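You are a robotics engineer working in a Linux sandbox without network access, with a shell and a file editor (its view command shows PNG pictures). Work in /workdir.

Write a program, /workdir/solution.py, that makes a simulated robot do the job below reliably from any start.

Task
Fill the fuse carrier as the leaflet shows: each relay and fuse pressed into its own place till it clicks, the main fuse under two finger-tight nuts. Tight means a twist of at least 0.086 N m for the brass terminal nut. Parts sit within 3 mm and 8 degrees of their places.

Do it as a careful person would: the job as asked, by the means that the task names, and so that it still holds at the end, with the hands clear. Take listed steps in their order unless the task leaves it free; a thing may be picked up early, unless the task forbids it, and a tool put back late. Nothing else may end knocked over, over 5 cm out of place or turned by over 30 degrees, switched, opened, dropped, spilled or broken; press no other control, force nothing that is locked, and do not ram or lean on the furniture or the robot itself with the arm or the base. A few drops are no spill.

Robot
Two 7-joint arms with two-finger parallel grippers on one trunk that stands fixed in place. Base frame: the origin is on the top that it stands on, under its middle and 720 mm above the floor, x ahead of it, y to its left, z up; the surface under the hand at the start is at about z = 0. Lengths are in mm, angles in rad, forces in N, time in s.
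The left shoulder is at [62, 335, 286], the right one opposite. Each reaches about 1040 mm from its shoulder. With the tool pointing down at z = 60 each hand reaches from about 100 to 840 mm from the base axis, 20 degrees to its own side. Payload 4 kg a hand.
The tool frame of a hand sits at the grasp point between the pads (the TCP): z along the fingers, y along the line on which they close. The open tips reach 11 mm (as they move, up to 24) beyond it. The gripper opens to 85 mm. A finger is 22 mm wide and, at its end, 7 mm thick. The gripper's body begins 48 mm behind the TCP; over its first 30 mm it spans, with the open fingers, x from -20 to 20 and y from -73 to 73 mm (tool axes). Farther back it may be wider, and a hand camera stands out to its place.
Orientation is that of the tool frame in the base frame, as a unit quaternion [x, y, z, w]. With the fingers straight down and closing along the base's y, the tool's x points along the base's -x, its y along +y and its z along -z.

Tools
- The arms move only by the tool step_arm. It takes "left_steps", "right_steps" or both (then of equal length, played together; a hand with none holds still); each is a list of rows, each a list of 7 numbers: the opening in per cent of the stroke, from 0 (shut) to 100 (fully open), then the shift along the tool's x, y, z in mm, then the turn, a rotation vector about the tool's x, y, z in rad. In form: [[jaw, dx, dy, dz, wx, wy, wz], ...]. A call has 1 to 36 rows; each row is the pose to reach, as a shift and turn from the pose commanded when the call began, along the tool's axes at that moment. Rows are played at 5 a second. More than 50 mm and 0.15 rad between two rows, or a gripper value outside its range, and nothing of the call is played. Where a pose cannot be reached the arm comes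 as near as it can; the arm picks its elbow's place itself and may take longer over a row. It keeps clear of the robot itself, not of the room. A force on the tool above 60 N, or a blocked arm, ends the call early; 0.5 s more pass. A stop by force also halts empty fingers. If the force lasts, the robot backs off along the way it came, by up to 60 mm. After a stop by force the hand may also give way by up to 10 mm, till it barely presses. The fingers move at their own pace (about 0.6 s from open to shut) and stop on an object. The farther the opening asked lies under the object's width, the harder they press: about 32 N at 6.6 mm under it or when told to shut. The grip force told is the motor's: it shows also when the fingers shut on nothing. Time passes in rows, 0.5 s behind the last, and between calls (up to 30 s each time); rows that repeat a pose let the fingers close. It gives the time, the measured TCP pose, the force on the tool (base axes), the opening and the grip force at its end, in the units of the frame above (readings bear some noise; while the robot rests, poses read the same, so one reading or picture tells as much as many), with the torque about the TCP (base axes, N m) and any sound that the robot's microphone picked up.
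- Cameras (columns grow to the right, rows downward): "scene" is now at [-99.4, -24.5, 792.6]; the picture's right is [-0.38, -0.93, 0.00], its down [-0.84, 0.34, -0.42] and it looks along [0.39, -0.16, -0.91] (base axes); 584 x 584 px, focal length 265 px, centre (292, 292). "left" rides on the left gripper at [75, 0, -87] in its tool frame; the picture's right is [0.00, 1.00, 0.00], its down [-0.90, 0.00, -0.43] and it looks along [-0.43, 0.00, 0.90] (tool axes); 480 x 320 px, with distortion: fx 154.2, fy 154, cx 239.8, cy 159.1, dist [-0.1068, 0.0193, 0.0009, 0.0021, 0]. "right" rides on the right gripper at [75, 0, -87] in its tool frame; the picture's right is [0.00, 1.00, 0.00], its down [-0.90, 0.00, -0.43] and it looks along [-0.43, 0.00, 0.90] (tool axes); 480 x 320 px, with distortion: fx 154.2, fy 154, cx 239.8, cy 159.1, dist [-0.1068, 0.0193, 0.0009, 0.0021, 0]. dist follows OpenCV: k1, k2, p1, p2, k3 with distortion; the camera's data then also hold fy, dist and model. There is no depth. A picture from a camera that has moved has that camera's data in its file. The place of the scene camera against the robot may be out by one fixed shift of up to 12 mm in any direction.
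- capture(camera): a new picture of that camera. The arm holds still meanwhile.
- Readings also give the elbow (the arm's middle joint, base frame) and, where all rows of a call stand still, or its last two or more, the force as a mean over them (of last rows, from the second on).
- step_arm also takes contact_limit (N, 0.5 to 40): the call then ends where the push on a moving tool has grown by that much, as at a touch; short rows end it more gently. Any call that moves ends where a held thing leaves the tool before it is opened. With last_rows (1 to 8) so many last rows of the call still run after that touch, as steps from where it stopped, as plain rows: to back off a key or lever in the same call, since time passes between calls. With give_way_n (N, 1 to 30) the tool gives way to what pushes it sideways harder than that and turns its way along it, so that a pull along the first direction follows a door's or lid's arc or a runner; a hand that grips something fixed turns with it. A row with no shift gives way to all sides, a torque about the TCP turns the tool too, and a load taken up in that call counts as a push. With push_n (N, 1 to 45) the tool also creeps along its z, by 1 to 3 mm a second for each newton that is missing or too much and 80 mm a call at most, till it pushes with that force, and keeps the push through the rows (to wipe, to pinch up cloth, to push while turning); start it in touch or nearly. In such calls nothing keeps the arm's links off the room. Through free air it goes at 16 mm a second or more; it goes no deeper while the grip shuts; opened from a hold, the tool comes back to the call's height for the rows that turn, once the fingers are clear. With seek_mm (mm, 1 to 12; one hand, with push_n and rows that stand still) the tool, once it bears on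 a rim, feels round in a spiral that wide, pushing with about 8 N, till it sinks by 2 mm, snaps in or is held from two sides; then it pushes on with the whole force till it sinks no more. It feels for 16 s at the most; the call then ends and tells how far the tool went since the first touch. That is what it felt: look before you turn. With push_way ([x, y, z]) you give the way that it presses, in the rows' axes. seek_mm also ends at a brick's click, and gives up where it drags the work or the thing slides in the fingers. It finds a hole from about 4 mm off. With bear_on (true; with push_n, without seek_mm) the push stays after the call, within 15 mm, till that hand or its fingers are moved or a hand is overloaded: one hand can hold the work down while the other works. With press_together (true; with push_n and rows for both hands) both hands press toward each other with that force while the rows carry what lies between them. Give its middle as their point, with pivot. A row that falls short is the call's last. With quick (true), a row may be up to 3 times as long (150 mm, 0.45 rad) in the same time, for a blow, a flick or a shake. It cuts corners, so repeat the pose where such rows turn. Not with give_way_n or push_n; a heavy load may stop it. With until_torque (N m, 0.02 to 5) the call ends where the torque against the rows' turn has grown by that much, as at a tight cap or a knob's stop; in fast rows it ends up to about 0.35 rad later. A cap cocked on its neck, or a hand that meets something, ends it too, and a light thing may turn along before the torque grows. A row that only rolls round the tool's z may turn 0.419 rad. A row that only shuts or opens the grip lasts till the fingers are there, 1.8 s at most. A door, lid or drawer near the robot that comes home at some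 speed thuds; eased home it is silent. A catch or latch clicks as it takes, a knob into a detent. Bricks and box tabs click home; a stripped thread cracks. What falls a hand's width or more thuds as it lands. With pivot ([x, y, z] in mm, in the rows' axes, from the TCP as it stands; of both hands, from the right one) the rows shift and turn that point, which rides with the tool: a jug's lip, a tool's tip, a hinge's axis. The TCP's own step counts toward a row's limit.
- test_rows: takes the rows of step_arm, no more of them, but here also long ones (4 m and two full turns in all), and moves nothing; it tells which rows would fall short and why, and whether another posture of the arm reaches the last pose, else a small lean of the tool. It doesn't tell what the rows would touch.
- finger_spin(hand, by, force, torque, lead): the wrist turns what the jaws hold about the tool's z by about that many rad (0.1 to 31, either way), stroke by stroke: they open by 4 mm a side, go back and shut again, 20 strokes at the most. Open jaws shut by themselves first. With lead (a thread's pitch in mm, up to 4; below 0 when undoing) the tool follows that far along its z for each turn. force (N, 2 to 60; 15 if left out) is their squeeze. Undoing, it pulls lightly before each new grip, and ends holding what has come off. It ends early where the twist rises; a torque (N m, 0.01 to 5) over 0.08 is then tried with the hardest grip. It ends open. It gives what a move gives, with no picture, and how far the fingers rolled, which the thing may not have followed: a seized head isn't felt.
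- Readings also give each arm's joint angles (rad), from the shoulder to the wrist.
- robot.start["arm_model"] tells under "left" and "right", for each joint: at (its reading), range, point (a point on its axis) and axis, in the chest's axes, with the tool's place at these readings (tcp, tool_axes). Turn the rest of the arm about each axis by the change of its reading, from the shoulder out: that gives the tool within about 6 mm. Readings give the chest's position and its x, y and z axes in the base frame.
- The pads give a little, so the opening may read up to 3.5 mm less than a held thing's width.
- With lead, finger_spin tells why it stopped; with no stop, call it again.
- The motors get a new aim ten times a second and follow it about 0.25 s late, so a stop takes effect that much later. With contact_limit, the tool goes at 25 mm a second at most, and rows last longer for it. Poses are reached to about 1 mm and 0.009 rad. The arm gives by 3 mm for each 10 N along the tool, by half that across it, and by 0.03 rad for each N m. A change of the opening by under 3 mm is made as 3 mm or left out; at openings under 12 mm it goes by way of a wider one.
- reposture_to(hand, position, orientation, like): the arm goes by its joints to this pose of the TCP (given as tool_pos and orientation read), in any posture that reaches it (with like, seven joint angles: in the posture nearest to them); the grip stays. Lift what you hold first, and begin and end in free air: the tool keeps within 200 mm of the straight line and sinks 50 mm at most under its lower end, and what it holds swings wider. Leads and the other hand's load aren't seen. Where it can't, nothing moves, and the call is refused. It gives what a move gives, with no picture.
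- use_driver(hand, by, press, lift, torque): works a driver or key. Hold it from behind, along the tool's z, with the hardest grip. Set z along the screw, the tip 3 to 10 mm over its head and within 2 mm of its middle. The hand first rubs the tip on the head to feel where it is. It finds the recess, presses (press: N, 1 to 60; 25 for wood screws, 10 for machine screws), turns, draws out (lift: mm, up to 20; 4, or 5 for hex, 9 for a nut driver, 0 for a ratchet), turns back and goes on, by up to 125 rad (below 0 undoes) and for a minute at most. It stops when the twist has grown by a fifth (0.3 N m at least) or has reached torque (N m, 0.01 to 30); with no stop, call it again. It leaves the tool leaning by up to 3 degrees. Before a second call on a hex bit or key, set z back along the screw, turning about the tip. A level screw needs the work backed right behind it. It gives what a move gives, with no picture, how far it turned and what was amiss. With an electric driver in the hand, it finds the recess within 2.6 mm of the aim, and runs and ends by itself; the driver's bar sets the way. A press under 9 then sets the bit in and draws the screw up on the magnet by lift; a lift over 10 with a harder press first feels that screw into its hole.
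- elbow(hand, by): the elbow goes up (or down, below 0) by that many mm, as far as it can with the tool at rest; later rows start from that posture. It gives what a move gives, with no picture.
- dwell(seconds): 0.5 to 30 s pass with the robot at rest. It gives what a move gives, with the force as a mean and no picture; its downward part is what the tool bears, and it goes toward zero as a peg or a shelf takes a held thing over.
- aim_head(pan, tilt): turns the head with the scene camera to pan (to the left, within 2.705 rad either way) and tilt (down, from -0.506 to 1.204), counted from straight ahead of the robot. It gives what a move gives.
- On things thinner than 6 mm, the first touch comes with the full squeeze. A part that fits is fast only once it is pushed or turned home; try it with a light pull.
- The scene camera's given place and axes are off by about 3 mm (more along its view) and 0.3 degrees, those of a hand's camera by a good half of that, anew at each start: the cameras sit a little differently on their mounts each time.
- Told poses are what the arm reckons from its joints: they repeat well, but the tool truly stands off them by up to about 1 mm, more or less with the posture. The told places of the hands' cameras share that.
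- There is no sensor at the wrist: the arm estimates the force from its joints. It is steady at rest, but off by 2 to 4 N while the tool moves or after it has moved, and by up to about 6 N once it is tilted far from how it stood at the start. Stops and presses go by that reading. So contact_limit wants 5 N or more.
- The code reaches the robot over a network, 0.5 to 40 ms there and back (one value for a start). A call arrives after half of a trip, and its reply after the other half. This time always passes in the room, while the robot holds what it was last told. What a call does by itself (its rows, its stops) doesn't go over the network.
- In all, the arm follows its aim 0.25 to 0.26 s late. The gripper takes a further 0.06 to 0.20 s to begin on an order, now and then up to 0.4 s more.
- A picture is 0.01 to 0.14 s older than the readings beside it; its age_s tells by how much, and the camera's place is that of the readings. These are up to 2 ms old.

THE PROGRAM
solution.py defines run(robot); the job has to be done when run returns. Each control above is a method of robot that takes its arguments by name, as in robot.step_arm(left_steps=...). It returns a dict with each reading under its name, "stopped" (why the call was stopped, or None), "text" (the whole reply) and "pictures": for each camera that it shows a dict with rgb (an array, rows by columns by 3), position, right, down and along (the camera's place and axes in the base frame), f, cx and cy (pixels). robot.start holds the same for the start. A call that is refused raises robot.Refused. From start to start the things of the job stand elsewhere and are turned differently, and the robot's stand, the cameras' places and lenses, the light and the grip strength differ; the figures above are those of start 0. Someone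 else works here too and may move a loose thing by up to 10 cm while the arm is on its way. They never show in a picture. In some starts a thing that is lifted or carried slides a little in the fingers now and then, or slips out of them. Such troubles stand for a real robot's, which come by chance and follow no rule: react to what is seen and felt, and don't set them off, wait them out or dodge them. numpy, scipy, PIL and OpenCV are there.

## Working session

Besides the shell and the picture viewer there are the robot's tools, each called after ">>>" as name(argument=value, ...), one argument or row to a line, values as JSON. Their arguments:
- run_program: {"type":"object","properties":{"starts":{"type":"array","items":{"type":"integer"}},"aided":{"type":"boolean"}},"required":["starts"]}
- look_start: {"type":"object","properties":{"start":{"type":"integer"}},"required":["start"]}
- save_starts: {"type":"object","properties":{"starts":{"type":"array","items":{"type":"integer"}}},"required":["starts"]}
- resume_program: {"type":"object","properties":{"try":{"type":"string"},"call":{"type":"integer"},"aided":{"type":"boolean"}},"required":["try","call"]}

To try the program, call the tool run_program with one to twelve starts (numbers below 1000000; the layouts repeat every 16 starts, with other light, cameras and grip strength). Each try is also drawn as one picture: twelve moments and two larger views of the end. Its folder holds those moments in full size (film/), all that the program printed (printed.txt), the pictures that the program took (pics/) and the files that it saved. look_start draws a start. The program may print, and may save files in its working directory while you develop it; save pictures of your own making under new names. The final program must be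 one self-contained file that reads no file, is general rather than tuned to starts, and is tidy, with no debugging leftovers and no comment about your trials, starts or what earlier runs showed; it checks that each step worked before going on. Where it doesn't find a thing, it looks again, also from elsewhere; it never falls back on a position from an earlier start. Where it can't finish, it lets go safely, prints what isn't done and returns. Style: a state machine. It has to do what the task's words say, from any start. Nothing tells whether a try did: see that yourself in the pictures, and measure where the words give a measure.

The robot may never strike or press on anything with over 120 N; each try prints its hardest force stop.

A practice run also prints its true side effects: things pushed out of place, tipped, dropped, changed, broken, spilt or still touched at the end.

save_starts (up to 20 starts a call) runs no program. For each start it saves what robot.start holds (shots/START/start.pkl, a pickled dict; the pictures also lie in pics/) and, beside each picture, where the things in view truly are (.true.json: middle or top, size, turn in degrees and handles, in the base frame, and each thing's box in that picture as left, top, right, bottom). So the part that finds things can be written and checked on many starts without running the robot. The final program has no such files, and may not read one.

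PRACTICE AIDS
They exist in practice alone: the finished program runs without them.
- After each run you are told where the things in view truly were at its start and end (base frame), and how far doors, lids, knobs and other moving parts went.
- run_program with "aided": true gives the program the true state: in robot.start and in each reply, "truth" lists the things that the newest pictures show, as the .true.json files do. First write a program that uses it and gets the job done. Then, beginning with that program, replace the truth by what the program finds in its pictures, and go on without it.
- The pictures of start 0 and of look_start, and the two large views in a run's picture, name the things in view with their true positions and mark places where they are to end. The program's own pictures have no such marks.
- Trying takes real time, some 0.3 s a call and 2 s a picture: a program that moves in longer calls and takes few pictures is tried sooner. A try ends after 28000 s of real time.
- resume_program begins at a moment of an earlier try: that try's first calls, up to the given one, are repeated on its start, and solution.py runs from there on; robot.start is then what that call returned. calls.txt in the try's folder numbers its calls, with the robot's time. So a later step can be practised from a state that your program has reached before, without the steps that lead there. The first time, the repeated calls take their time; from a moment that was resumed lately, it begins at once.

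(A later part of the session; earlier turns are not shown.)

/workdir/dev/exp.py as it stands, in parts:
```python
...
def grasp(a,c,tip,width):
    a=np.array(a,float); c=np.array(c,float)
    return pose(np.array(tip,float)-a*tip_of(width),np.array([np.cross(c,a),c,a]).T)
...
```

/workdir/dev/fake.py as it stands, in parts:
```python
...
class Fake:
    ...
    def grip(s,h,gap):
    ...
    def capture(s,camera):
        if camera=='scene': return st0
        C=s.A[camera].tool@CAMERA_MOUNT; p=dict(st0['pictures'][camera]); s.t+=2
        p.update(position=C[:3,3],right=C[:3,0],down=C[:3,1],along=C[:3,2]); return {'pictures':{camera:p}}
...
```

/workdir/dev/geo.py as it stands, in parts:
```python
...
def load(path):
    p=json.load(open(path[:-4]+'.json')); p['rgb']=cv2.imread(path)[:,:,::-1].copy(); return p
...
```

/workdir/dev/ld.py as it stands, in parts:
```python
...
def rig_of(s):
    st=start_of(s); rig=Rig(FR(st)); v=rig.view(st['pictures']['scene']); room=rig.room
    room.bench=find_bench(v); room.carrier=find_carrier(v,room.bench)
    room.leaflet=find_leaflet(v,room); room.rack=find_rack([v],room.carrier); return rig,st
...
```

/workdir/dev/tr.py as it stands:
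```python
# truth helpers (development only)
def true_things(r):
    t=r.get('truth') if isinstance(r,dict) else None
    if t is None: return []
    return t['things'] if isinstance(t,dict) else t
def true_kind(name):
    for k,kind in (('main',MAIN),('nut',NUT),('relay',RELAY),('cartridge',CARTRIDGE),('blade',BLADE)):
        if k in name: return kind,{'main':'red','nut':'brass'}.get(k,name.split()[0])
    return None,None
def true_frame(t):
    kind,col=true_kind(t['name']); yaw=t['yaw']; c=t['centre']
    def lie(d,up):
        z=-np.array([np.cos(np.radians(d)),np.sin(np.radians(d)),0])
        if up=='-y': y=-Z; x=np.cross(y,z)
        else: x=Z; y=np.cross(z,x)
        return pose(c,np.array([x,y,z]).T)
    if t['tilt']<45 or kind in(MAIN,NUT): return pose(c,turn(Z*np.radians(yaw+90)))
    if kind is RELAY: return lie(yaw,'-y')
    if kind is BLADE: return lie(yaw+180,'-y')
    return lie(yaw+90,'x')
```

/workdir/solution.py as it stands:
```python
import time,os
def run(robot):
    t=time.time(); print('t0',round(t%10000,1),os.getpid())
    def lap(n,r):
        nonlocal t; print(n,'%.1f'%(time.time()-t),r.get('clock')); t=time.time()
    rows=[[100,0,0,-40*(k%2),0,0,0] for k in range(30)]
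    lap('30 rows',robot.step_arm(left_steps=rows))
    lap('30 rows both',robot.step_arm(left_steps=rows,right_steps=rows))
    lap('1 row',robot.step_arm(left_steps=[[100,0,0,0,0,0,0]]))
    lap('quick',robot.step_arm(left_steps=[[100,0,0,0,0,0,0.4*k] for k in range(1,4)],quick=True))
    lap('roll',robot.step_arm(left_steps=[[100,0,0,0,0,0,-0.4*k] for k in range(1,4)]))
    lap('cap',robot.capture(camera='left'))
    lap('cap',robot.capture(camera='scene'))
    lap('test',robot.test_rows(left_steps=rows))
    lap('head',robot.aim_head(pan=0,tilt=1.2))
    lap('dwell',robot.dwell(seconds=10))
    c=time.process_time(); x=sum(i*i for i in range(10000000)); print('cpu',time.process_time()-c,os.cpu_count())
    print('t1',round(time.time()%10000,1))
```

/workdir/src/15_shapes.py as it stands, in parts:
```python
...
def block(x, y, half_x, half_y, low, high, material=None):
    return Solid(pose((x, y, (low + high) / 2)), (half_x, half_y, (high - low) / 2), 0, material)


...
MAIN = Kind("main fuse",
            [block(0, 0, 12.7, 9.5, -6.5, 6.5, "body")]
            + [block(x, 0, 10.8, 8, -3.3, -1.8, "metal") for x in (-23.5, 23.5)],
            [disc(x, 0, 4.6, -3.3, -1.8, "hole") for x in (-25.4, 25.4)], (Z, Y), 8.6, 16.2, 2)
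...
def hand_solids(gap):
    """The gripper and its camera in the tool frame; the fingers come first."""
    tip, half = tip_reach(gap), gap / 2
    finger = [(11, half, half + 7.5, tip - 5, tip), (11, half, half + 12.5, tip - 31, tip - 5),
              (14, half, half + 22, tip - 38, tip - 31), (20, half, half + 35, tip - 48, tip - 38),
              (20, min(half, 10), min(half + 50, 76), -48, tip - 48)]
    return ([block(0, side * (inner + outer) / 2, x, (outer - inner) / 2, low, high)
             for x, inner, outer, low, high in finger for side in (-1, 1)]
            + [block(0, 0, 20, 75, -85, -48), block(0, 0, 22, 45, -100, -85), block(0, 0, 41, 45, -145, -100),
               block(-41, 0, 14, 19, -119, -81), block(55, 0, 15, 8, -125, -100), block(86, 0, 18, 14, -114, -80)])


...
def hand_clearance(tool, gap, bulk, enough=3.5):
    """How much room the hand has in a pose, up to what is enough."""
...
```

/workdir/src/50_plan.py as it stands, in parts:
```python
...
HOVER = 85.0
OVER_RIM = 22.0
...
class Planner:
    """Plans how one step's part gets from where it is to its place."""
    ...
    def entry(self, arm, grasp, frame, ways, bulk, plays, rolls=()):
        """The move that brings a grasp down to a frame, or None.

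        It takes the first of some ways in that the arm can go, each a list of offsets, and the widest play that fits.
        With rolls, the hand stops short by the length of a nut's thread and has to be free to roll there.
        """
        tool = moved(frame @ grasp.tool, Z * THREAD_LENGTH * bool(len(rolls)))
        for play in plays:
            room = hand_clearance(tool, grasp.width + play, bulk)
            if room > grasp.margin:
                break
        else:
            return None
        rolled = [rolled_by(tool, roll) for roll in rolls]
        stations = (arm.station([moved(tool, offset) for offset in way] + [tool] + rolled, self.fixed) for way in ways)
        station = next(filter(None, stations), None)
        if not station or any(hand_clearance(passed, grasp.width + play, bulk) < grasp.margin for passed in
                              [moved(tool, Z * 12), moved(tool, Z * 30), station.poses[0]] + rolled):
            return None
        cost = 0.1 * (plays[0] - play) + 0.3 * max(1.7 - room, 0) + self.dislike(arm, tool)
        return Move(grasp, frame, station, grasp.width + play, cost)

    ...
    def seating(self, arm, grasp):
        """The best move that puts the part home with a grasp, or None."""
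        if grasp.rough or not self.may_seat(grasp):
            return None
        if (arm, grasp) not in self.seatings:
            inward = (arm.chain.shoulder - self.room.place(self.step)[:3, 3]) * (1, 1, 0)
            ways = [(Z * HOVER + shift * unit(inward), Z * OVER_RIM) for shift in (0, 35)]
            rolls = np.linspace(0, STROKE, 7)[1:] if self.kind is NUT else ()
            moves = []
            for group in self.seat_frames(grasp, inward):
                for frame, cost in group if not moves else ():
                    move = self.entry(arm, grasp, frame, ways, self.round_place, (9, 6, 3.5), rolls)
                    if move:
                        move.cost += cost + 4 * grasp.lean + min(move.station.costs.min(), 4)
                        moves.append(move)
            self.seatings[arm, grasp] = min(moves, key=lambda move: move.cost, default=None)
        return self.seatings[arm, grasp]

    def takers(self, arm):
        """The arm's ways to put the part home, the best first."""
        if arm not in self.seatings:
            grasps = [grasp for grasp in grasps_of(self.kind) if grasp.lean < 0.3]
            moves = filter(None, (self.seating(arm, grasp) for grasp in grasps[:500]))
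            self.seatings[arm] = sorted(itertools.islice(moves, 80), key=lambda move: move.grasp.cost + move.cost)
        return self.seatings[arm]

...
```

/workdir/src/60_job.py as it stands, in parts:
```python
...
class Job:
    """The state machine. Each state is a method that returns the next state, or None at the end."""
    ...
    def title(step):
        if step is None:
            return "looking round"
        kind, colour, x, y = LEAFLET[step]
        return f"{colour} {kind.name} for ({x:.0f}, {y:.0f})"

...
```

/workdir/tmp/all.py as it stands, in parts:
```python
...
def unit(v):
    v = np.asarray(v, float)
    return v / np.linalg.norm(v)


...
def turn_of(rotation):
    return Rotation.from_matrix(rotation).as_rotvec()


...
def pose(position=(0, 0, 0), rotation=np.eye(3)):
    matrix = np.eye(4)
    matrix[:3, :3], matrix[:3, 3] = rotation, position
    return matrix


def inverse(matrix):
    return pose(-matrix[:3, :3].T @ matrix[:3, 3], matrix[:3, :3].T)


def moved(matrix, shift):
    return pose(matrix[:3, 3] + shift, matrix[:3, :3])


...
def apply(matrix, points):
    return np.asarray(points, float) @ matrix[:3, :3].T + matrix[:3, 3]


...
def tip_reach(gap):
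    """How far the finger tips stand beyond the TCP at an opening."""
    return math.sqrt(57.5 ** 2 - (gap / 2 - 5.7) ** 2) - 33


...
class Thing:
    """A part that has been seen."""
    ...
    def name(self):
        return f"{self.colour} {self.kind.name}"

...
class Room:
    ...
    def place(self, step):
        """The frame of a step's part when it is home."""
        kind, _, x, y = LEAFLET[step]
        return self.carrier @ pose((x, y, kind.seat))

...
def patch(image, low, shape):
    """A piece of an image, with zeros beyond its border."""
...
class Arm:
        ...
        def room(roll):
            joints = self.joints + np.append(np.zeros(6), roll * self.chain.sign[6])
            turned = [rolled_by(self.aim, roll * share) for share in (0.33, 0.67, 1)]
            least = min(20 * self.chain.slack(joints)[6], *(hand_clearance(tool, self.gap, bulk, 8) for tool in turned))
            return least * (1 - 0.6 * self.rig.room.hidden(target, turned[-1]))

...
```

```bash
cd /workdir; python3 - <<'E'
p='src/50_plan.py'; s=open(p).read()
old=s[s.index("        stations = (arm.station([moved(tool, offset)"):s.index("        cost = 0.1 * (plays[0] - play)")]
new='''        for way in ways:
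            poses = [moved(tool, offset) for offset in way] + [tool] + rolled
            station = arm.station(poses, self.fixed)
            if station and all(hand_clearance(passed, grasp.width + play, bulk) > grasp.margin
                               for passed in [poses[0], moved(tool, Z * 12), moved(tool, Z * 30)] + rolled):
                break
        else:
            return None
'''
s=s.replace(old,new)
s=s.replace("ways = [(Z * HOVER + shift * unit(inward), Z * OVER_RIM) for shift in (0, 35)]","ways = [(Z * HOVER + shift, Z * OVER_RIM) for shift in (0, 35 * unit(inward), 25 * X)]")
open(p,'w').write(s)
p='src/15_shapes.py'; s=open(p).read()
s=s.replace("block(0, 0, 20, 75, -85, -48)","block(0, 0, 20, 66 + 0.1 * gap, -85, -48)").replace("min(half + 50, 76)","min(half + 50, 66 + 0.11 * gap)")
open(p,'w').write(s)
E
cat > dev/t12.py <<'E'
exec(open('/workdir/dev/ld.py').read())
for S in (4,7,12):
  rig,st=rig_of(S); room=rig.room
  room.carrier=pose((*room.carrier[:2,3],42))
  room.fitted[0]=Thing(MAIN,'red',room.place(0))
  out=[]
  for step in (0,1,2):
    P=Planner(rig,step)
    out.append([(len(P.takers(a)),round(float(P.takers(a)[0].cost),1) if P.takers(a) else None) for a in rig.arms])
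  print(S,room.carrier[:2,3],out)
E
python3 dev/t12.py; cat dev/exp.py | head -70; ls runs | tail -5; ls runs/009*
```

```text
4 [ 276. -259.] [[(80, 4.4), (80, 1.7)], [(12, 8.0), (12, 22.2)], [(12, 17.8), (12, 2.1)]]
7 [ 222. -215.] [[(80, 0.9), (80, 2.4)], [(12, 2.0), (0, None)], [(12, 1.7), (12, 22.4)]]
12 [ 228. -213.] [[(80, 0.9), (80, 2.3)], [(12, 1.7), (0, None)], [(12, 1.7), (12, 22.2)]]
import pickle,time
np.set_printoptions(precision=1,suppress=True,linewidth=200)
DOWN=np.diag([-1.,1.,-1.])
def tip_of(gap): return math.sqrt(57.5**2-(gap/2-5.7)**2)-33
class XArm:
    def __init__(s,W,h):
        s.W=W; s.h=h; st=W.r.start
        m=st['arm_model'] if 'arm_model' in st else pickle.load(open('/workdir/shots/0/start.pkl','rb'))['arm_model']
        s.ch=Chain(m[h],np.array(st['chest position'])); s.aim=s.at(); s.jaw=100 if s.gap()>80 else 0
    def at(s): l=s.W.last; return pose(l[s.h+'_tool_pos'],Rotation.from_quat(l[s.h+'_orientation']).as_matrix())
    def q(s): return np.array(s.W.last[s.h+'_joint angles'])
    def gap(s): return s.W.last[s.h+'_finger_gap']
    def rep(s,tag=''):
        l=s.W.last; a=s.at(); std=('clock','left_','right_','chest','head','right joints','left joints')
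        extra=[x for x in l['text'].split('\n') if not x.startswith(std)]
        print(tag,s.h[0],a[:3,3],'e',a[:3,3]-s.aim[:3,3],'%.0fmr'%(1000*apart(a,s.aim)[1]),'F',np.array(l[s.h+'_wrist_force']),'gap',s.gap(),l[s.h+'_grasp_force'],*extra)
    def go(s,T=None,gap=None,pace=40,hold=2,tag=None,**kw):
        if gap is not None: s.jaw=min(100,gap/0.85)
        T=s.aim if T is None else T
        d,a=apart(s.aim,T); n=max(1,math.ceil(max(d/pace,a/0.13))); inv=inverse(s.aim); rows=[]
        for k in range(1,n+1):
            D=inv@between(s.aim,T,k/n); rows.append([float(x) for x in (s.jaw,*D[:3,3],*turn_of(D[:3,:3]))])
        rows+=[rows[-1]]*hold
        s.W.last=s.W.r.step_arm(**{s.h+'_steps':rows},**kw); s.aim=T
        if tag is not None or s.W.last['stopped']: s.rep(tag or '')
        if s.W.last['stopped'] or 'push_n' in kw: s.aim=s.at()
        return s.W.last
    def best(s,T,*more):
        Q=s.ch.postures(T); 
        c=np.abs(Q-s.q()).sum(1)*0.15+np.maximum(0,0.6-s.ch.slack(Q)).sum(1)*5+np.maximum(0,650-s.ch.forward(Q)[0][:,2])/100
        return Q[c.argmin()]
    def repo(s,T,low=None,tag=None):
        q=s.best(low if low is not None else T)
        Q=s.ch.postures(T); q=Q[np.abs(Q-q).sum(1).argmin()]
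        path=np.linspace(s.q(),q,41); _,_,p,r=s.ch.forward(path); i=0
        print('  repo',s.h,'dq %.1f'%np.abs(q-s.q()).max(),'minz %.0f maxx %.0f'%(p[:,2].min(),p[:,0].max()),end=' ')
        while i<40:
            for j in range(40,i,-1):
                seg=p[i:j+1]; line=np.linspace(p[i],p[j],j-i+1)
                if np.linalg.norm(seg-line,axis=1).max()<150 and seg[:,2].min()>min(p[i,2],p[j,2])-30: break
            G=T if j==40 else pose(p[j],r[j]); t=time.time()
            s.W.last=s.W.r.reposture_to(hand=s.h,position=G[:3,3].tolist(),orientation=Rotation.from_matrix(G[:3,:3]).as_quat().tolist(),like=path[j].tolist()); i=j
            print(j,'%.1fs'%(time.time()-t),end=' ')
        s.aim=T; print()
        if tag is not None: s.rep(tag); print('   q err',np.round(s.q()-q,2).tolist())
    def snap(s):
        r=s.W.r.capture(camera=s.h); s.W.shots.append((r,s.W.last)); pickle.dump(s.W.shots,open('shots.pkl','wb')); return r
class XW:
    def __init__(s,r): s.r=r; s.last=r.start; s.shots=[]; s.L=XArm(s,'left'); s.R=XArm(s,'right')
    def truth(s,name,r=None):
        t=(r or s.last).get('truth'); t=t['things'] if isinstance(t,dict) else t
        return [(x['centre'],x['yaw'],x['tilt']) for x in t if x['name'].startswith(name)]
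def tool(tip,yaw,lean=0,gap=20):
    """yaw 0: closing along y, camera toward -x. lean>0: camera side up."""
    R=turn(Z*yaw)@turn(Y*lean)@DOWN
    return pose(np.array(tip,float)-R[:,2]*tip_of(gap),R)
def grasp(a,c,tip,width):
    a=np.array(a,float); c=np.array(c,float)
    return pose(np.array(tip,float)-a*tip_of(width),np.array([np.cross(c,a),c,a]).T)
def lie(c,d,up):
    z=-np.array([np.cos(np.radians(d)),np.sin(np.radians(d)),0])
    if up=='-y': y=-Z; x=np.cross(y,z)
    if up=='x': x=Z; y=np.cross(z,x)
    return pose(c,np.array([x,y,z]).T)
def back(T,d): return moved(T,-T[:3,2]*d)
009_start0
010_start1
010_start2
010_start3
010_start4
calls.txt
film
film.png
pics
printed.txt
shots.pkl
solution.py
```

```bash
cd /workdir; df -h . | tail -1; free -m | head -2; ls runs/009_start0/pics | head -8; tail -3 runs/009_start0/calls.txt | cut -c1-200; python3 - <<'E'
import pickle
s=pickle.load(open('/workdir/runs/009_start0/shots.pkl','rb'))
r,l=s[3]
print(r.keys()); print(l['text']); t=r['truth']; print(type(t)); t=t['things'] if isinstance(t,dict) else t
for x in t[:4]: print(x)
E
```

```text
/dev/vda        252G  1.5G   80G   2% /
               total        used        free      shared  buff/cache   available
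Mem:            3984         278        3669          13         254        3706
000_left.json
000_left.png
000_right.json
000_right.png
000_scene.json
000_scene.png
013_left.json
013_left.png
100 205.9 s step_arm
101 207.2 s step_arm
102 207.2 s capture
dict_keys(['stopped', 'text', 'taken', 'truth', 'pictures'])
clock: 38.6
left_tool_pos: [380.1, -4.2, 219.5]
left_orientation: [-0.5, -0.5, 0.5, -0.5]
left_wrist_force: [-4.6, -2.2, -1.4]
left_mean force: [-4.61, -2.22, -1.35]
left_torque: [-0.36, -0.12, 0.58]
left_finger_gap: 28.0
left_grasp_force: 32.1
left_joint angles: [-0.131, 0.976, -0.272, 2.255, -1.613, 1.351, 0.077]
left_elbow: [403.9, 381.1, 523.1]
right_tool_pos: [379.6, -20.6, 241.6]
right_orientation: [0.001, 1.0, -0.001, -0.002]
right_wrist_force: [-0.3, -0.9, 1.2]
right_mean force: [-0.45, -0.9, 1.12]
right_torque: [0.12, 0.1, 0.01]
right_finger_gap: 39.6
right_grasp_force: 0.1
right_joint angles: [0.822, 0.382, 0.08, 1.597, -0.033, 1.168, 2.407]
right_elbow: [171.3, -217.9, 676.1]
right joints allow a turn about the tool's z of: [6.283, -0.698]
chest position: [-0.0, 0.0, 285.8]
chest axes: [[1.0, 0.0, 0.0], [0.0, 1.0, 0.0], [0.0, 0.0, 1.0]]
head pan, tilt: [-0.384, 1.14]
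<class 'list'>
{'name': 'main fuse', 'centre': [441.0, -341.0, 7.0], 'size': [19.0, 69.0, 13.0], 'yaw': 94.0, 'tilt': 0, 'foot_top_z': [0.0, 13.0]}
{'name': 'brass terminal nut', 'centre': [426.0, -29.0, 6.0], 'size': [17.0, 17.0, 11.0], 'yaw': 173.0, 'tilt': 0, 'foot_top_z': [0.0, 11.0]}
{'name': 'black relay', 'centre': [366.0, 37.0, 14.0], 'size': [28.0, 28.0, 37.0], 'yaw': 63.0, 'tilt': 90, 'foot_top_z': [0.0, 28.0]}
{'name': 'grey relay', 'centre': [218.0, 204.0, 14.0], 'size': [28.0, 28.0, 37.0], 'yaw': -123.0, 'tilt': 90, 'foot_top_z': [0.0, 28.0]}
```

```bash
cd /workdir; cat > dev/patch.py <<'E'


# ================================================================ development logging
import pickle, time, traceback
np.set_printoptions(precision=1, suppress=True, linewidth=220)
LOG = open('log.txt', 'w', buffering=1); DUMP = open('looks.pkl', 'wb')
class G: job = None; truth = []; n = 0; state = ''; calls = 0
def clock(): return G.job.rig.readings.get('clock', 0) if G.job else 0
def log(*a): print('%6.1f' % clock(), *a, file=LOG)
def plain_thing(t): return (t.kind.name, t.colour, t.frame.copy(), t.merit, t.blur, t.examined)
def nearest_truth(p):
    if not G.truth: return None
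    return min(G.truth, key=lambda t: np.linalg.norm(np.array(t['centre']) - p))
def versus(thing):
    t = nearest_truth(thing.middle); f = thing.frame
    s = '%s m%.2f at %s z%s' % (thing.name, thing.merit, thing.middle, f[:3, 2].round(2).tolist())
    if t:
        e = thing.middle - t['centre']; ok = t['name'].startswith(thing.name) or thing.kind is MAIN and 'main' in t['name'] or thing.kind is NUT and 'nut' in t['name']
        s += ' | %s err %s yaw %s tilt %s%s' % ('' if ok else t['name'], e, t['yaw'], t['tilt'], '' if ok and np.linalg.norm(e) < 5 else ' WRONG')
    return s
_call = Rig.call
def call(self, name, **kw):
    G.calls += 1
    try: _call(self, name, **kw)
    except Trouble as e: log('   refused', name, e); raise
    hand = kw.get('hand') or ('left' if 'left_steps' in kw else 'right'); r = self.readings
    extra = [x for x in r['text'].split('\n') if not x.startswith(('clock', 'left_', 'right_', 'chest', 'head', 'right joints', 'left joints'))]
    opts = {k: v for k, v in kw.items() if k in ('contact_limit', 'push_n', 'seek_mm', 'by', 'lead', 'torque')}
    log('    #%d' % G.calls, name[:6], hand[0], len(kw.get(hand + '_steps', ())), opts or '', np.array(r[hand + '_tool_pos']), 'gap', r[hand + '_finger_gap'],
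        'F', np.array(r[hand + '_wrist_force']), 'j7 %.2f' % r[hand + '_joint angles'][6], *extra)
Rig.call = call
def picture(self):
    G.calls += 1
    r = self.rig.robot.capture(camera=self.hand); G.truth = r.get('truth') or []; p = r['pictures'][self.hand]; room = self.rig.room
    rec = dict(n=G.n, call=G.calls, hand=self.hand, state=G.state, step=G.job.step, truth=G.truth, picture={**p, 'rgb': cv2.imencode('.png', p['rgb'])[1]},
               readings={k: v for k, v in self.rig.readings.items() if k not in ('pictures', 'truth')},
               arms=[(a.mount_error, a.top_colour, a.load and plain_thing(a.load), a.grip) for a in self.rig.arms],
               room=(room.bench, room.carrier, room.leaflet, room.rack, [plain_thing(t) for t in room.loose], list(room.fitted)),
               thing=G.job.thing and plain_thing(G.job.thing))
    pickle.dump(rec, DUMP); DUMP.flush(); log('    #%d' % G.calls, 'look', G.n, self.hand); G.n += 1
    return p
Arm.picture = picture
_stock = take_stock
def take_stock(view, room):
    before = list(room.loose); _stock(view, room)
    for t in before:
        if t not in room.loose: log('  - gone', t.name, t.middle)
    for t in room.loose:
        if t not in before: log('  + new', versus(t))
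_examine = examine
def examine(views, thing, room):
    t = _examine(views, thing, room); log('  examine', thing.name, thing.middle, '->', t and versus(t)); return t
_mg = Job.measure_grip
def measure_grip(self, views):
    arm = self.holder; g0 = arm.grip.copy(); _mg(self, views); d = arm.grip[:3, 3] - g0[:3, 3]
    log('  grip moved', d, 'turned', np.degrees(turn_of(arm.grip[:3, :3] @ g0[:3, :3].T)), versus(self.thing), 'x%s' % self.thing.frame[:3, 0].round(2).tolist())
Job.measure_grip = measure_grip
_fit = fit_carrier
def fit_carrier(views, sightings, carrier, a, b):
    c, m = _fit(views, sightings, carrier, a, b); t = [t for t in G.truth if 'carrier' in t['name']]
    log('  carrier', [len(p) for p, _ in sightings], c[:3, 3], 'yaw %.2f' % np.degrees(turn_of(c[:3, :3])[2]), 'mount', m[:3, 3], np.degrees(turn_of(m[:3, :3])), t and (t[0]['centre'], t[0]['yaw']))
    return c, m
def wrap_state(name):
    f = getattr(Job, name)
    def g(self):
        G.state = name; h = self.holder
        log('STATE', name, self.title(self.step) if name in ('find', 'done', 'give_up') else '', 'step', self.step, h.hand if h else '', 'cpu %.0f' % time.process_time())
        if name == 'line_up' or name == 'carry': log('  grasp w %.1f' % self.grasp.width, 'tip', apply(inverse(h.grip), Z * tip_reach(self.grasp.width)), 'z', inverse(h.grip)[:3, 2].round(2).tolist(), 'y', inverse(h.grip)[:3, 1].round(2).tolist(), self.grasp.rough)
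        if clock() > TIME_LIMIT and name not in ('report', 'finish'): return self.report
        try: return f(self)
        except Trouble as e: log('TROUBLE', e); raise
    setattr(Job, name, g)
for _n in STATES.split(): wrap_state(_n)
def run(robot):
    G.job = Job(robot)
    if ONLY: G.job.to_do = list(ONLY)
    try: G.job.run()
    except Exception: log(traceback.format_exc()); print(traceback.format_exc()[-600:])
    log('END cpu %.0f' % time.process_time())
E
cat > dev/build.py <<'E'
# usage: build.py [dev [ONLY=...] [TIME_LIMIT=...]]
import glob,sys,re
s=''.join(open(f).read() for f in sorted(glob.glob('/workdir/src/*.py')))
if len(sys.argv)>1:
    job=open('/workdir/src/60_job.py').read()
    states=sorted(set(re.findall(r'self\.(\w+)\b(?!\()',job))&set(re.findall(r'    def (\w+)\(self\):',job))-{'holder'})
    s+='\nONLY=None; TIME_LIMIT=4000; STATES=%r\n'%' '.join(states)+'\n'.join(sys.argv[2:])+'\n'+open('/workdir/dev/patch.py').read()
open('/workdir/solution.py','w').write(s); compile(s,'solution.py','exec'); print(len(s.split('\n')),'lines')
E
python3 dev/build.py dev 'ONLY=[0,1,3,7,10]' TIME_LIMIT=750; grep -n "^ONLY" solution.py
```

```text
2283 lines
2201:ONLY=None; TIME_LIMIT=4000; STATES='calibrate carry check_all done find finish give_up hand_over inspect lay_on_studs line_up next_step park pick press_home recover report run_down survey tighten'
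2202:ONLY=[0,1,3,7,10]
```

>>> run_program(
  starts=[1,2,3,4],
  aided=true,
)

```text
start 1: the program ran to its end; ended at 752 s after 259 calls; force stops 0; side effects: none; picture: runs/011_start1/film.png
truly, at the start (base frame, mm): main fuse middle [389.0, -37.0, 7.0], turned 142.0 degrees; brass terminal nut middle [364.0, 96.0, 6.0], turned -164.0 degrees; black relay middle [357.0, 205.0, 14.0], turned 163.0 degrees; grey relay middle [270.0, 307.0, 14.0], turned 4.0 degrees; black relay middle [213.0, 465.0, 14.0], turned -53.0 degrees; blue relay middle [401.0, 312.0, 14.0], turned 78.0 degrees; pink cartridge fuse middle [86.0, 126.0, 6.0], turned 132.0 degrees; green cartridge fuse middle [227.0, 367.0, 6.0], turned -143.0 degrees; yellow cartridge fuse middle [314.0, 363.0, 6.0], turned -177.0 degrees; green blade fuse middle [35.0, -230.0, 5.0], turned 130.0 degrees; yellow blade fuse middle [390.0, 35.0, 5.0], turned 128.0 degrees; red blade fuse middle [139.0, 83.0, 8.0], turned 169.0 degrees; orange blade fuse middle [116.0, -11.0, 5.0], turned -10.0 degrees; yellow blade fuse middle [61.0, -67.0, 5.0], turned -25.0 degrees; blue blade fuse middle [351.0, -226.0, 5.0], turned 31.0 degrees; green blade fuse middle [172.0, -79.0, 11.0], turned -74.0 degrees
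truly, at the end (base frame, mm): main fuse middle [378.0, -60.0, 7.0], turned -90.0 degrees; brass terminal nut middle [380.0, -151.0, 6.0], turned 50.0 degrees; black relay middle [357.0, 205.0, 14.0], turned 163.0 degrees; grey relay middle [270.0, 307.0, 14.0], turned 4.0 degrees; blue relay middle [401.0, 312.0, 14.0], turned 78.0 degrees; pink cartridge fuse middle [86.0, 126.0, 6.0], turned 132.0 degrees; green cartridge fuse middle [227.0, 367.0, 6.0], turned -143.0 degrees; green blade fuse middle [35.0, -230.0, 5.0], turned 130.0 degrees; yellow blade fuse middle [390.0, 35.0, 5.0], turned 128.0 degrees; red blade fuse middle [139.0, 83.0, 8.0], turned 169.0 degrees; orange blade fuse middle [116.0, -11.0, 5.0], turned -10.0 degrees; yellow blade fuse middle [61.0, -67.0, 5.0], turned -25.0 degrees; blue blade fuse middle [351.0, -226.0, 5.0], turned 31.0 degrees; green blade fuse middle [172.0, -79.0, 11.0], turned -74.0 degrees; leaflet middle [553.0, 76.0, 133.0], turned -86.0 degrees
red main fuse for (0, -108): reposture_to was refused: it found no way there; nothing moved
red main fuse for (0, -108): it stays 2 mm over its seat
red main fuse for (0, -108): reposture_to was refused: it found no way there; nothing moved
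red main fuse for (0, -108): it stays 2 mm over its seat
red main fuse for (0, -108): reposture_to was refused: it found no way there; nothing moved
red main fuse for (0, -108): it stays 3 mm over its seat
red main fuse for (0, -108): reposture_to was refused: it found no way there; nothing moved
red main fuse for (0, -108): it stays 3 mm over its seat
red main fuse for (0, -108): reposture_to was refused: it found no way there; nothing moved
red main fuse for (0, -108): it stays 2 mm over its seat
red main fuse for (0, -108): reposture_to was refused: it found no way there; nothing moved
red main fuse for (0, -108): it stays 2 mm over its seat
red main fuse for (0, -108): reposture_to was refused: it found no way there; nothing moved
brass nut for (-25, -108): the nut isn't down
Not done: red main fuse for (0, -108); brass nut for (-25, -108); brass nut for (25, -108); black relay for (40, 76); grey relay for (40, 31); black relay for (40, -14); blue relay for (40, -59); pink cartridge fuse for (45, 119); green cartridge fuse for (0, 119); yellow cartridge fuse for (-45, 119); green blade fuse for (-35, 81); yellow blade fuse for (-35, 58); red blade fuse for (-35, 35); orange blade fuse for (-35, 12); yellow blade fuse for (-35, -11); blue blade fuse for (-35, -34); green blade fuse for (-35, -57)

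start 2: the program ran to its end; ended at 748 s after 426 calls; force stops 0; side effects: none; picture: runs/011_start2/film.png
truly, at the start (base frame, mm): main fuse middle [373.0, -285.0, 7.0], turned -52.0 degrees; brass terminal nut middle [180.0, 35.0, 6.0], turned 63.0 degrees; brass terminal nut middle [389.0, 37.0, 6.0], turned -2.0 degrees; black relay middle [221.0, 221.0, 14.0], turned -37.0 degrees; grey relay middle [88.0, 45.0, 14.0], turned 70.0 degrees; black relay middle [233.0, 126.0, 14.0], turned -159.0 degrees; blue relay middle [448.0, -58.0, 14.0], turned -66.0 degrees; pink cartridge fuse middle [38.0, 106.0, 6.0], turned -90.0 degrees; green cartridge fuse middle [146.0, 2.0, 6.0], turned -177.0 degrees; yellow cartridge fuse middle [532.0, 117.0, 6.0], turned -43.0 degrees; green blade fuse middle [171.0, -90.0, 5.0], turned -129.0 degrees; yellow blade fuse middle [453.0, -172.0, 5.0], turned -6.0 degrees; red blade fuse middle [21.0, -181.0, 5.0], turned -66.0 degrees; orange blade fuse middle [372.0, -138.0, 5.0], turned 117.0 degrees; yellow blade fuse middle [135.0, -206.0, 5.0], turned -129.0 degrees; blue blade fuse middle [266.0, -474.0, 5.0], turned -90.0 degrees
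truly, at the end (base frame, mm): main fuse middle [274.0, -181.0, 51.0], turned -91.0 degrees; brass terminal nut middle [247.0, -181.0, 63.0], turned 0.0 degrees; black relay middle [171.0, 173.0, 14.0], turned -52.0 degrees; grey relay middle [88.0, 45.0, 14.0], turned 70.0 degrees; black relay middle [291.0, 180.0, 19.0], turned 90.0 degrees; blue relay middle [448.0, -58.0, 14.0], turned -66.0 degrees; pink cartridge fuse middle [381.0, 209.0, 14.0], turned 180.0 degrees; green cartridge fuse middle [146.0, 2.0, 6.0], turned -177.0 degrees; yellow cartridge fuse middle [532.0, 117.0, 6.0], turned -43.0 degrees; green blade fuse middle [171.0, -90.0, 5.0], turned -129.0 degrees; yellow blade fuse middle [453.0, -172.0, 5.0], turned -6.0 degrees; red blade fuse middle [21.0, -181.0, 5.0], turned -66.0 degrees; orange blade fuse middle [372.0, -138.0, 5.0], turned 117.0 degrees; yellow blade fuse middle [135.0, -206.0, 5.0], turned -129.0 degrees; blue blade fuse middle [266.0, -474.0, 5.0], turned -90.0 degrees; green blade fuse middle [239.0, 7.0, 46.0], turned -90.0 degrees
efused: it found no way there; nothing moved
black relay for (40, 76): reposture_to was refused: it found no way there; nothing moved
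black relay for (40, 76): reposture_to was refused: it found no way there; nothing moved
black relay for (40, 76): reposture_to was refused: it found no way there; nothing moved
black relay for (40, 76): reposture_to was refused: it found no way there; nothing moved
black relay for (40, 76): reposture_to was refused: it found no way there; nothing moved
black relay for (40, 76): reposture_to was refused: it found no way there; nothing moved
black relay for (40, 76): reposture_to was refused: it found no way there; nothing moved
black relay for (40, 76): reposture_to was refused: it found no way there; nothing moved
pink cartridge fuse for (45, 119): reposture_to was refused: it found no way there; nothing moved
pink cartridge fuse for (45, 119): reposture_to was refused: it found no way there; nothing moved
pink cartridge fuse for (45, 119): reposture_to was refused: it found no way there; nothing moved
pink cartridge fuse for (45, 119): reposture_to was refused: it found no way there; nothing moved
pink cartridge fuse for (45, 119): reposture_to was refused: it found no way there; nothing moved
pink cartridge fuse for (45, 119): reposture_to was refused: it found no way there; nothing moved
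pink cartridge fuse for (45, 119): reposture_to was refused: it found no way there; nothing moved
pink cartridge fuse for (45, 119): reposture_to was refused: it found no way there; nothing moved
pink cartridge fuse for (45, 119): reposture_to was refused: it found no way there; nothing moved
pink cartridge fuse for (45, 119): reposture_to was refused: it found no way there; nothing moved
pink cartridge fuse for (45, 119): reposture_to was refused: it found no way there; nothing moved
pink cartridge fuse for (45, 119): reposture_to was refused: it found no way there; nothing moved
pink cartridge fuse for (45, 119): reposture_to was refused: it found no way there; nothing moved
Not done: brass nut for (-25, -108); brass nut for (25, -108); black relay for (40, 76); grey relay for (40, 31); black relay for (40, -14); blue relay for (40, -59); pink cartridge fuse for (45, 119); green cartridge fuse for (0, 119); yellow cartridge fuse for (-45, 119); yellow blade fuse for (-35, 58); red blade fuse for (-35, 35); orange blade fuse for (-35, 12); yellow blade fuse for (-35, -11); blue blade fuse for (-35, -34); green blade fuse for (-35, -57)

start 3: the program ran to its end; ended at 759 s after 335 calls; force stops 0; side effects: fc nut1 is still touched; picture: runs/011_start3/film.png
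truly, at the start (base frame, mm): main fuse middle [412.0, 28.0, 7.0], turned -144.0 degrees; brass terminal nut middle [275.0, 323.0, 6.0], turned 141.0 degrees; brass terminal nut middle [199.0, 420.0, 6.0], turned -133.0 degrees; black relay middle [403.0, 227.0, 14.0], turned -138.0 degrees; grey relay middle [465.0, 374.0, 14.0], turned -140.0 degrees; black relay middle [353.0, 428.0, 14.0], turned 123.0 degrees; blue relay middle [466.0, 445.0, 14.0], turned -50.0 degrees; pink cartridge fuse middle [181.0, 317.0, 6.0], turned 69.0 degrees; green cartridge fuse middle [152.0, 377.0, 6.0], turned 36.0 degrees; yellow cartridge fuse middle [170.0, 212.0, 6.0], turned -35.0 degrees; green blade fuse middle [128.0, -30.0, 5.0], turned 168.0 degrees; yellow blade fuse middle [223.0, -278.0, 5.0], turned 104.0 degrees; red blade fuse middle [154.0, 67.0, 5.0], turned -115.0 degrees; orange blade fuse middle [393.0, -44.0, 5.0], turned 76.0 degrees; yellow blade fuse middle [91.0, -169.0, 5.0], turned 164.0 degrees; blue blade fuse middle [396.0, -107.0, 5.0], turned 167.0 degrees
truly, at the end (base frame, mm): main fuse middle [410.0, -239.0, 7.0], turned 135.0 degrees; brass terminal nut middle [410.0, 33.0, 75.0], turned 60.0 degrees; black relay middle [403.0, 227.0, 14.0], turned -138.0 degrees; grey relay middle [465.0, 374.0, 14.0], turned -140.0 degrees; pink cartridge fuse middle [181.0, 317.0, 6.0], turned 69.0 degrees; green cartridge fuse middle [152.0, 377.0, 6.0], turned 36.0 degrees; yellow cartridge fuse middle [170.0, 212.0, 6.0], turned -35.0 degrees; green blade fuse middle [128.0, -30.0, 5.0], turned 168.0 degrees; yellow blade fuse middle [223.0, -278.0, 5.0], turned 104.0 degrees; red blade fuse middle [154.0, 67.0, 5.0], turned -115.0 degrees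; orange blade fuse middle [393.0, -44.0, 5.0], turned 76.0 degrees; yellow blade fuse middle [91.0, -169.0, 5.0], turned 164.0 degrees; blue blade fuse middle [396.0, -107.0, 5.0], turned 167.0 degrees; green blade fuse middle [151.0, -172.0, 5.0], turned -63.0 degrees; leaflet middle [573.0, 53.0, 133.0], turned -84.0 degrees
red main fuse for (0, -108): reposture_to was refused: it found no way there; nothing moved
red main fuse for (0, -108): it stays 5 mm over its seat
red main fuse for (0, -108): reposture_to was refused: it found no way there; nothing moved
red main fuse for (0, -108): reposture_to was refused: it found no way there; nothing moved
red main fuse for (0, -108): reposture_to was refused: it found no way there; nothing moved
red main fuse for (0, -108): reposture_to was refused: it found no way there; nothing moved
red main fuse for (0, -108): it stays 7 mm over its seat
red main fuse for (0, -108): the left hand ended 3 mm from its aim: None
red main fuse for (0, -108): reposture_to was refused: it found no way there; nothing moved
red main fuse for (0, -108): reposture_to was refused: it found no way there; nothing moved
red main fuse for (0, -108): reposture_to was refused: it found no way there; nothing moved
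red main fuse for (0, -108): reposture_to was refused: it found no way there; nothing moved
red main fuse for (0, -108): reposture_to was refused: it found no way there; nothing moved
brass nut for (-25, -108): the fingers shut at 0 mm, not at 17
brass nut for (-25, -108): reposture_to was refused: it found no way there; nothing moved
brass nut for (-25, -108): the fingers don't feel the main fuse
brass nut for (-25, -108): reposture_to was refused: it found no way there; nothing moved
brass nut for (-25, -108): the nut touches 19 mm over its seat
Not done: red main fuse for (0, -108); brass nut for (-25, -108); brass nut for (25, -108); black relay for (40, 76); grey relay for (40, 31); black relay for (40, -14); blue relay for (40, -59); pink cartridge fuse for (45, 119); green cartridge fuse for (0, 119); yellow cartridge fuse for (-45, 119); green blade fuse for (-35, 81); yellow blade fuse for (-35, 58); red blade fuse for (-35, 35); orange blade fuse for (-35, 12); yellow blade fuse for (-35, -11); blue blade fuse for (-35, -34); green blade fuse for (-35, -57)

start 4: the program ran to its end; ended at 750 s after 421 calls; force stops 0; side effects: none; picture: runs/011_start4/film.png
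truly, at the start (base frame, mm): main fuse middle [36.0, -626.0, 7.0], turned -54.0 degrees; brass terminal nut middle [389.0, 41.0, 6.0], turned 98.0 degrees; brass terminal nut middle [392.0, -184.0, 6.0], turned -5.0 degrees; black relay middle [77.0, 49.0, 14.0], turned -142.0 degrees; grey relay middle [304.0, -53.0, 14.0], turned -145.0 degrees; black relay middle [316.0, 66.0, 14.0], turned -89.0 degrees; blue relay middle [204.0, -15.0, 14.0], turned -13.0 degrees; pink cartridge fuse middle [100.0, -157.0, 6.0], turned 176.0 degrees; green cartridge fuse middle [48.0, -248.0, 6.0], turned -56.0 degrees; yellow cartridge fuse middle [386.0, -136.0, 6.0], turned -158.0 degrees; green blade fuse middle [146.0, -651.0, 5.0], turned 92.0 degrees; red blade fuse middle [414.0, -498.0, 5.0], turned -48.0 degrees; orange blade fuse middle [339.0, -686.0, 5.0], turned 111.0 degrees; yellow blade fuse middle [367.0, -430.0, 5.0], turned 24.0 degrees; blue blade fuse middle [156.0, -254.0, 5.0], turned 124.0 degrees; green blade fuse middle [188.0, -312.0, 8.0], turned 165.0 degrees
truly, at the end (base frame, mm): brass terminal nut middle [410.0, 2.0, 6.0], turned 0.0 degrees; brass terminal nut middle [394.0, -186.0, 6.0], turned -9.0 degrees; black relay middle [77.0, 49.0, 14.0], turned -142.0 degrees; grey relay middle [304.0, -53.0, 14.0], turned -145.0 degrees; black relay middle [322.0, 51.0, 14.0], turned -58.0 degrees; blue relay middle [204.0, -15.0, 14.0], turned -13.0 degrees; pink cartridge fuse middle [100.0, -157.0, 6.0], turned 176.0 degrees; green cartridge fuse middle [48.0, -248.0, 6.0], turned -56.0 degrees; yellow cartridge fuse middle [386.0, -136.0, 6.0], turned -158.0 degrees; green blade fuse middle [146.0, -651.0, 5.0], turned 92.0 degrees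; red blade fuse middle [414.0, -498.0, 5.0], turned -48.0 degrees; orange blade fuse middle [339.0, -686.0, 5.0], turned 111.0 degrees; blue blade fuse middle [156.0, -254.0, 5.0], turned 124.0 degrees; green blade fuse middle [188.0, -312.0, 8.0], turned 165.0 degrees; leaflet middle [612.0, -169.0, 133.0], turned -92.0 degrees
red main fuse for (0, -108): it stays 4 mm over its seat
red main fuse for (0, -108): the fingers shut at 28 mm, not at 70
red main fuse for (0, -108): the fingers shut at 28 mm, not at 70
red main fuse for (0, -108): it stays 6 mm over its seat
red main fuse for (0, -108): the red main fuse has left the fingers
brass nut for (-25, -108): the fingers shut at 0 mm, not at 17
brass nut for (-25, -108): the fingers shut at 0 mm, not at 17
brass nut for (-25, -108): the fingers shut at 0 mm, not at 17
Not done: brass nut for (-25, -108); brass nut for (25, -108); black relay for (40, 76); grey relay for (40, 31); black relay for (40, -14); blue relay for (40, -59); pink cartridge fuse for (45, 119); green cartridge fuse for (0, 119); yellow cartridge fuse for (-45, 119); green blade fuse for (-35, 81); yellow blade fuse for (-35, 58); red blade fuse for (-35, 35); orange blade fuse for (-35, 12); yellow blade fuse for (-35, -11); blue blade fuse for (-35, -34); green blade fuse for (-35, -57)
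```

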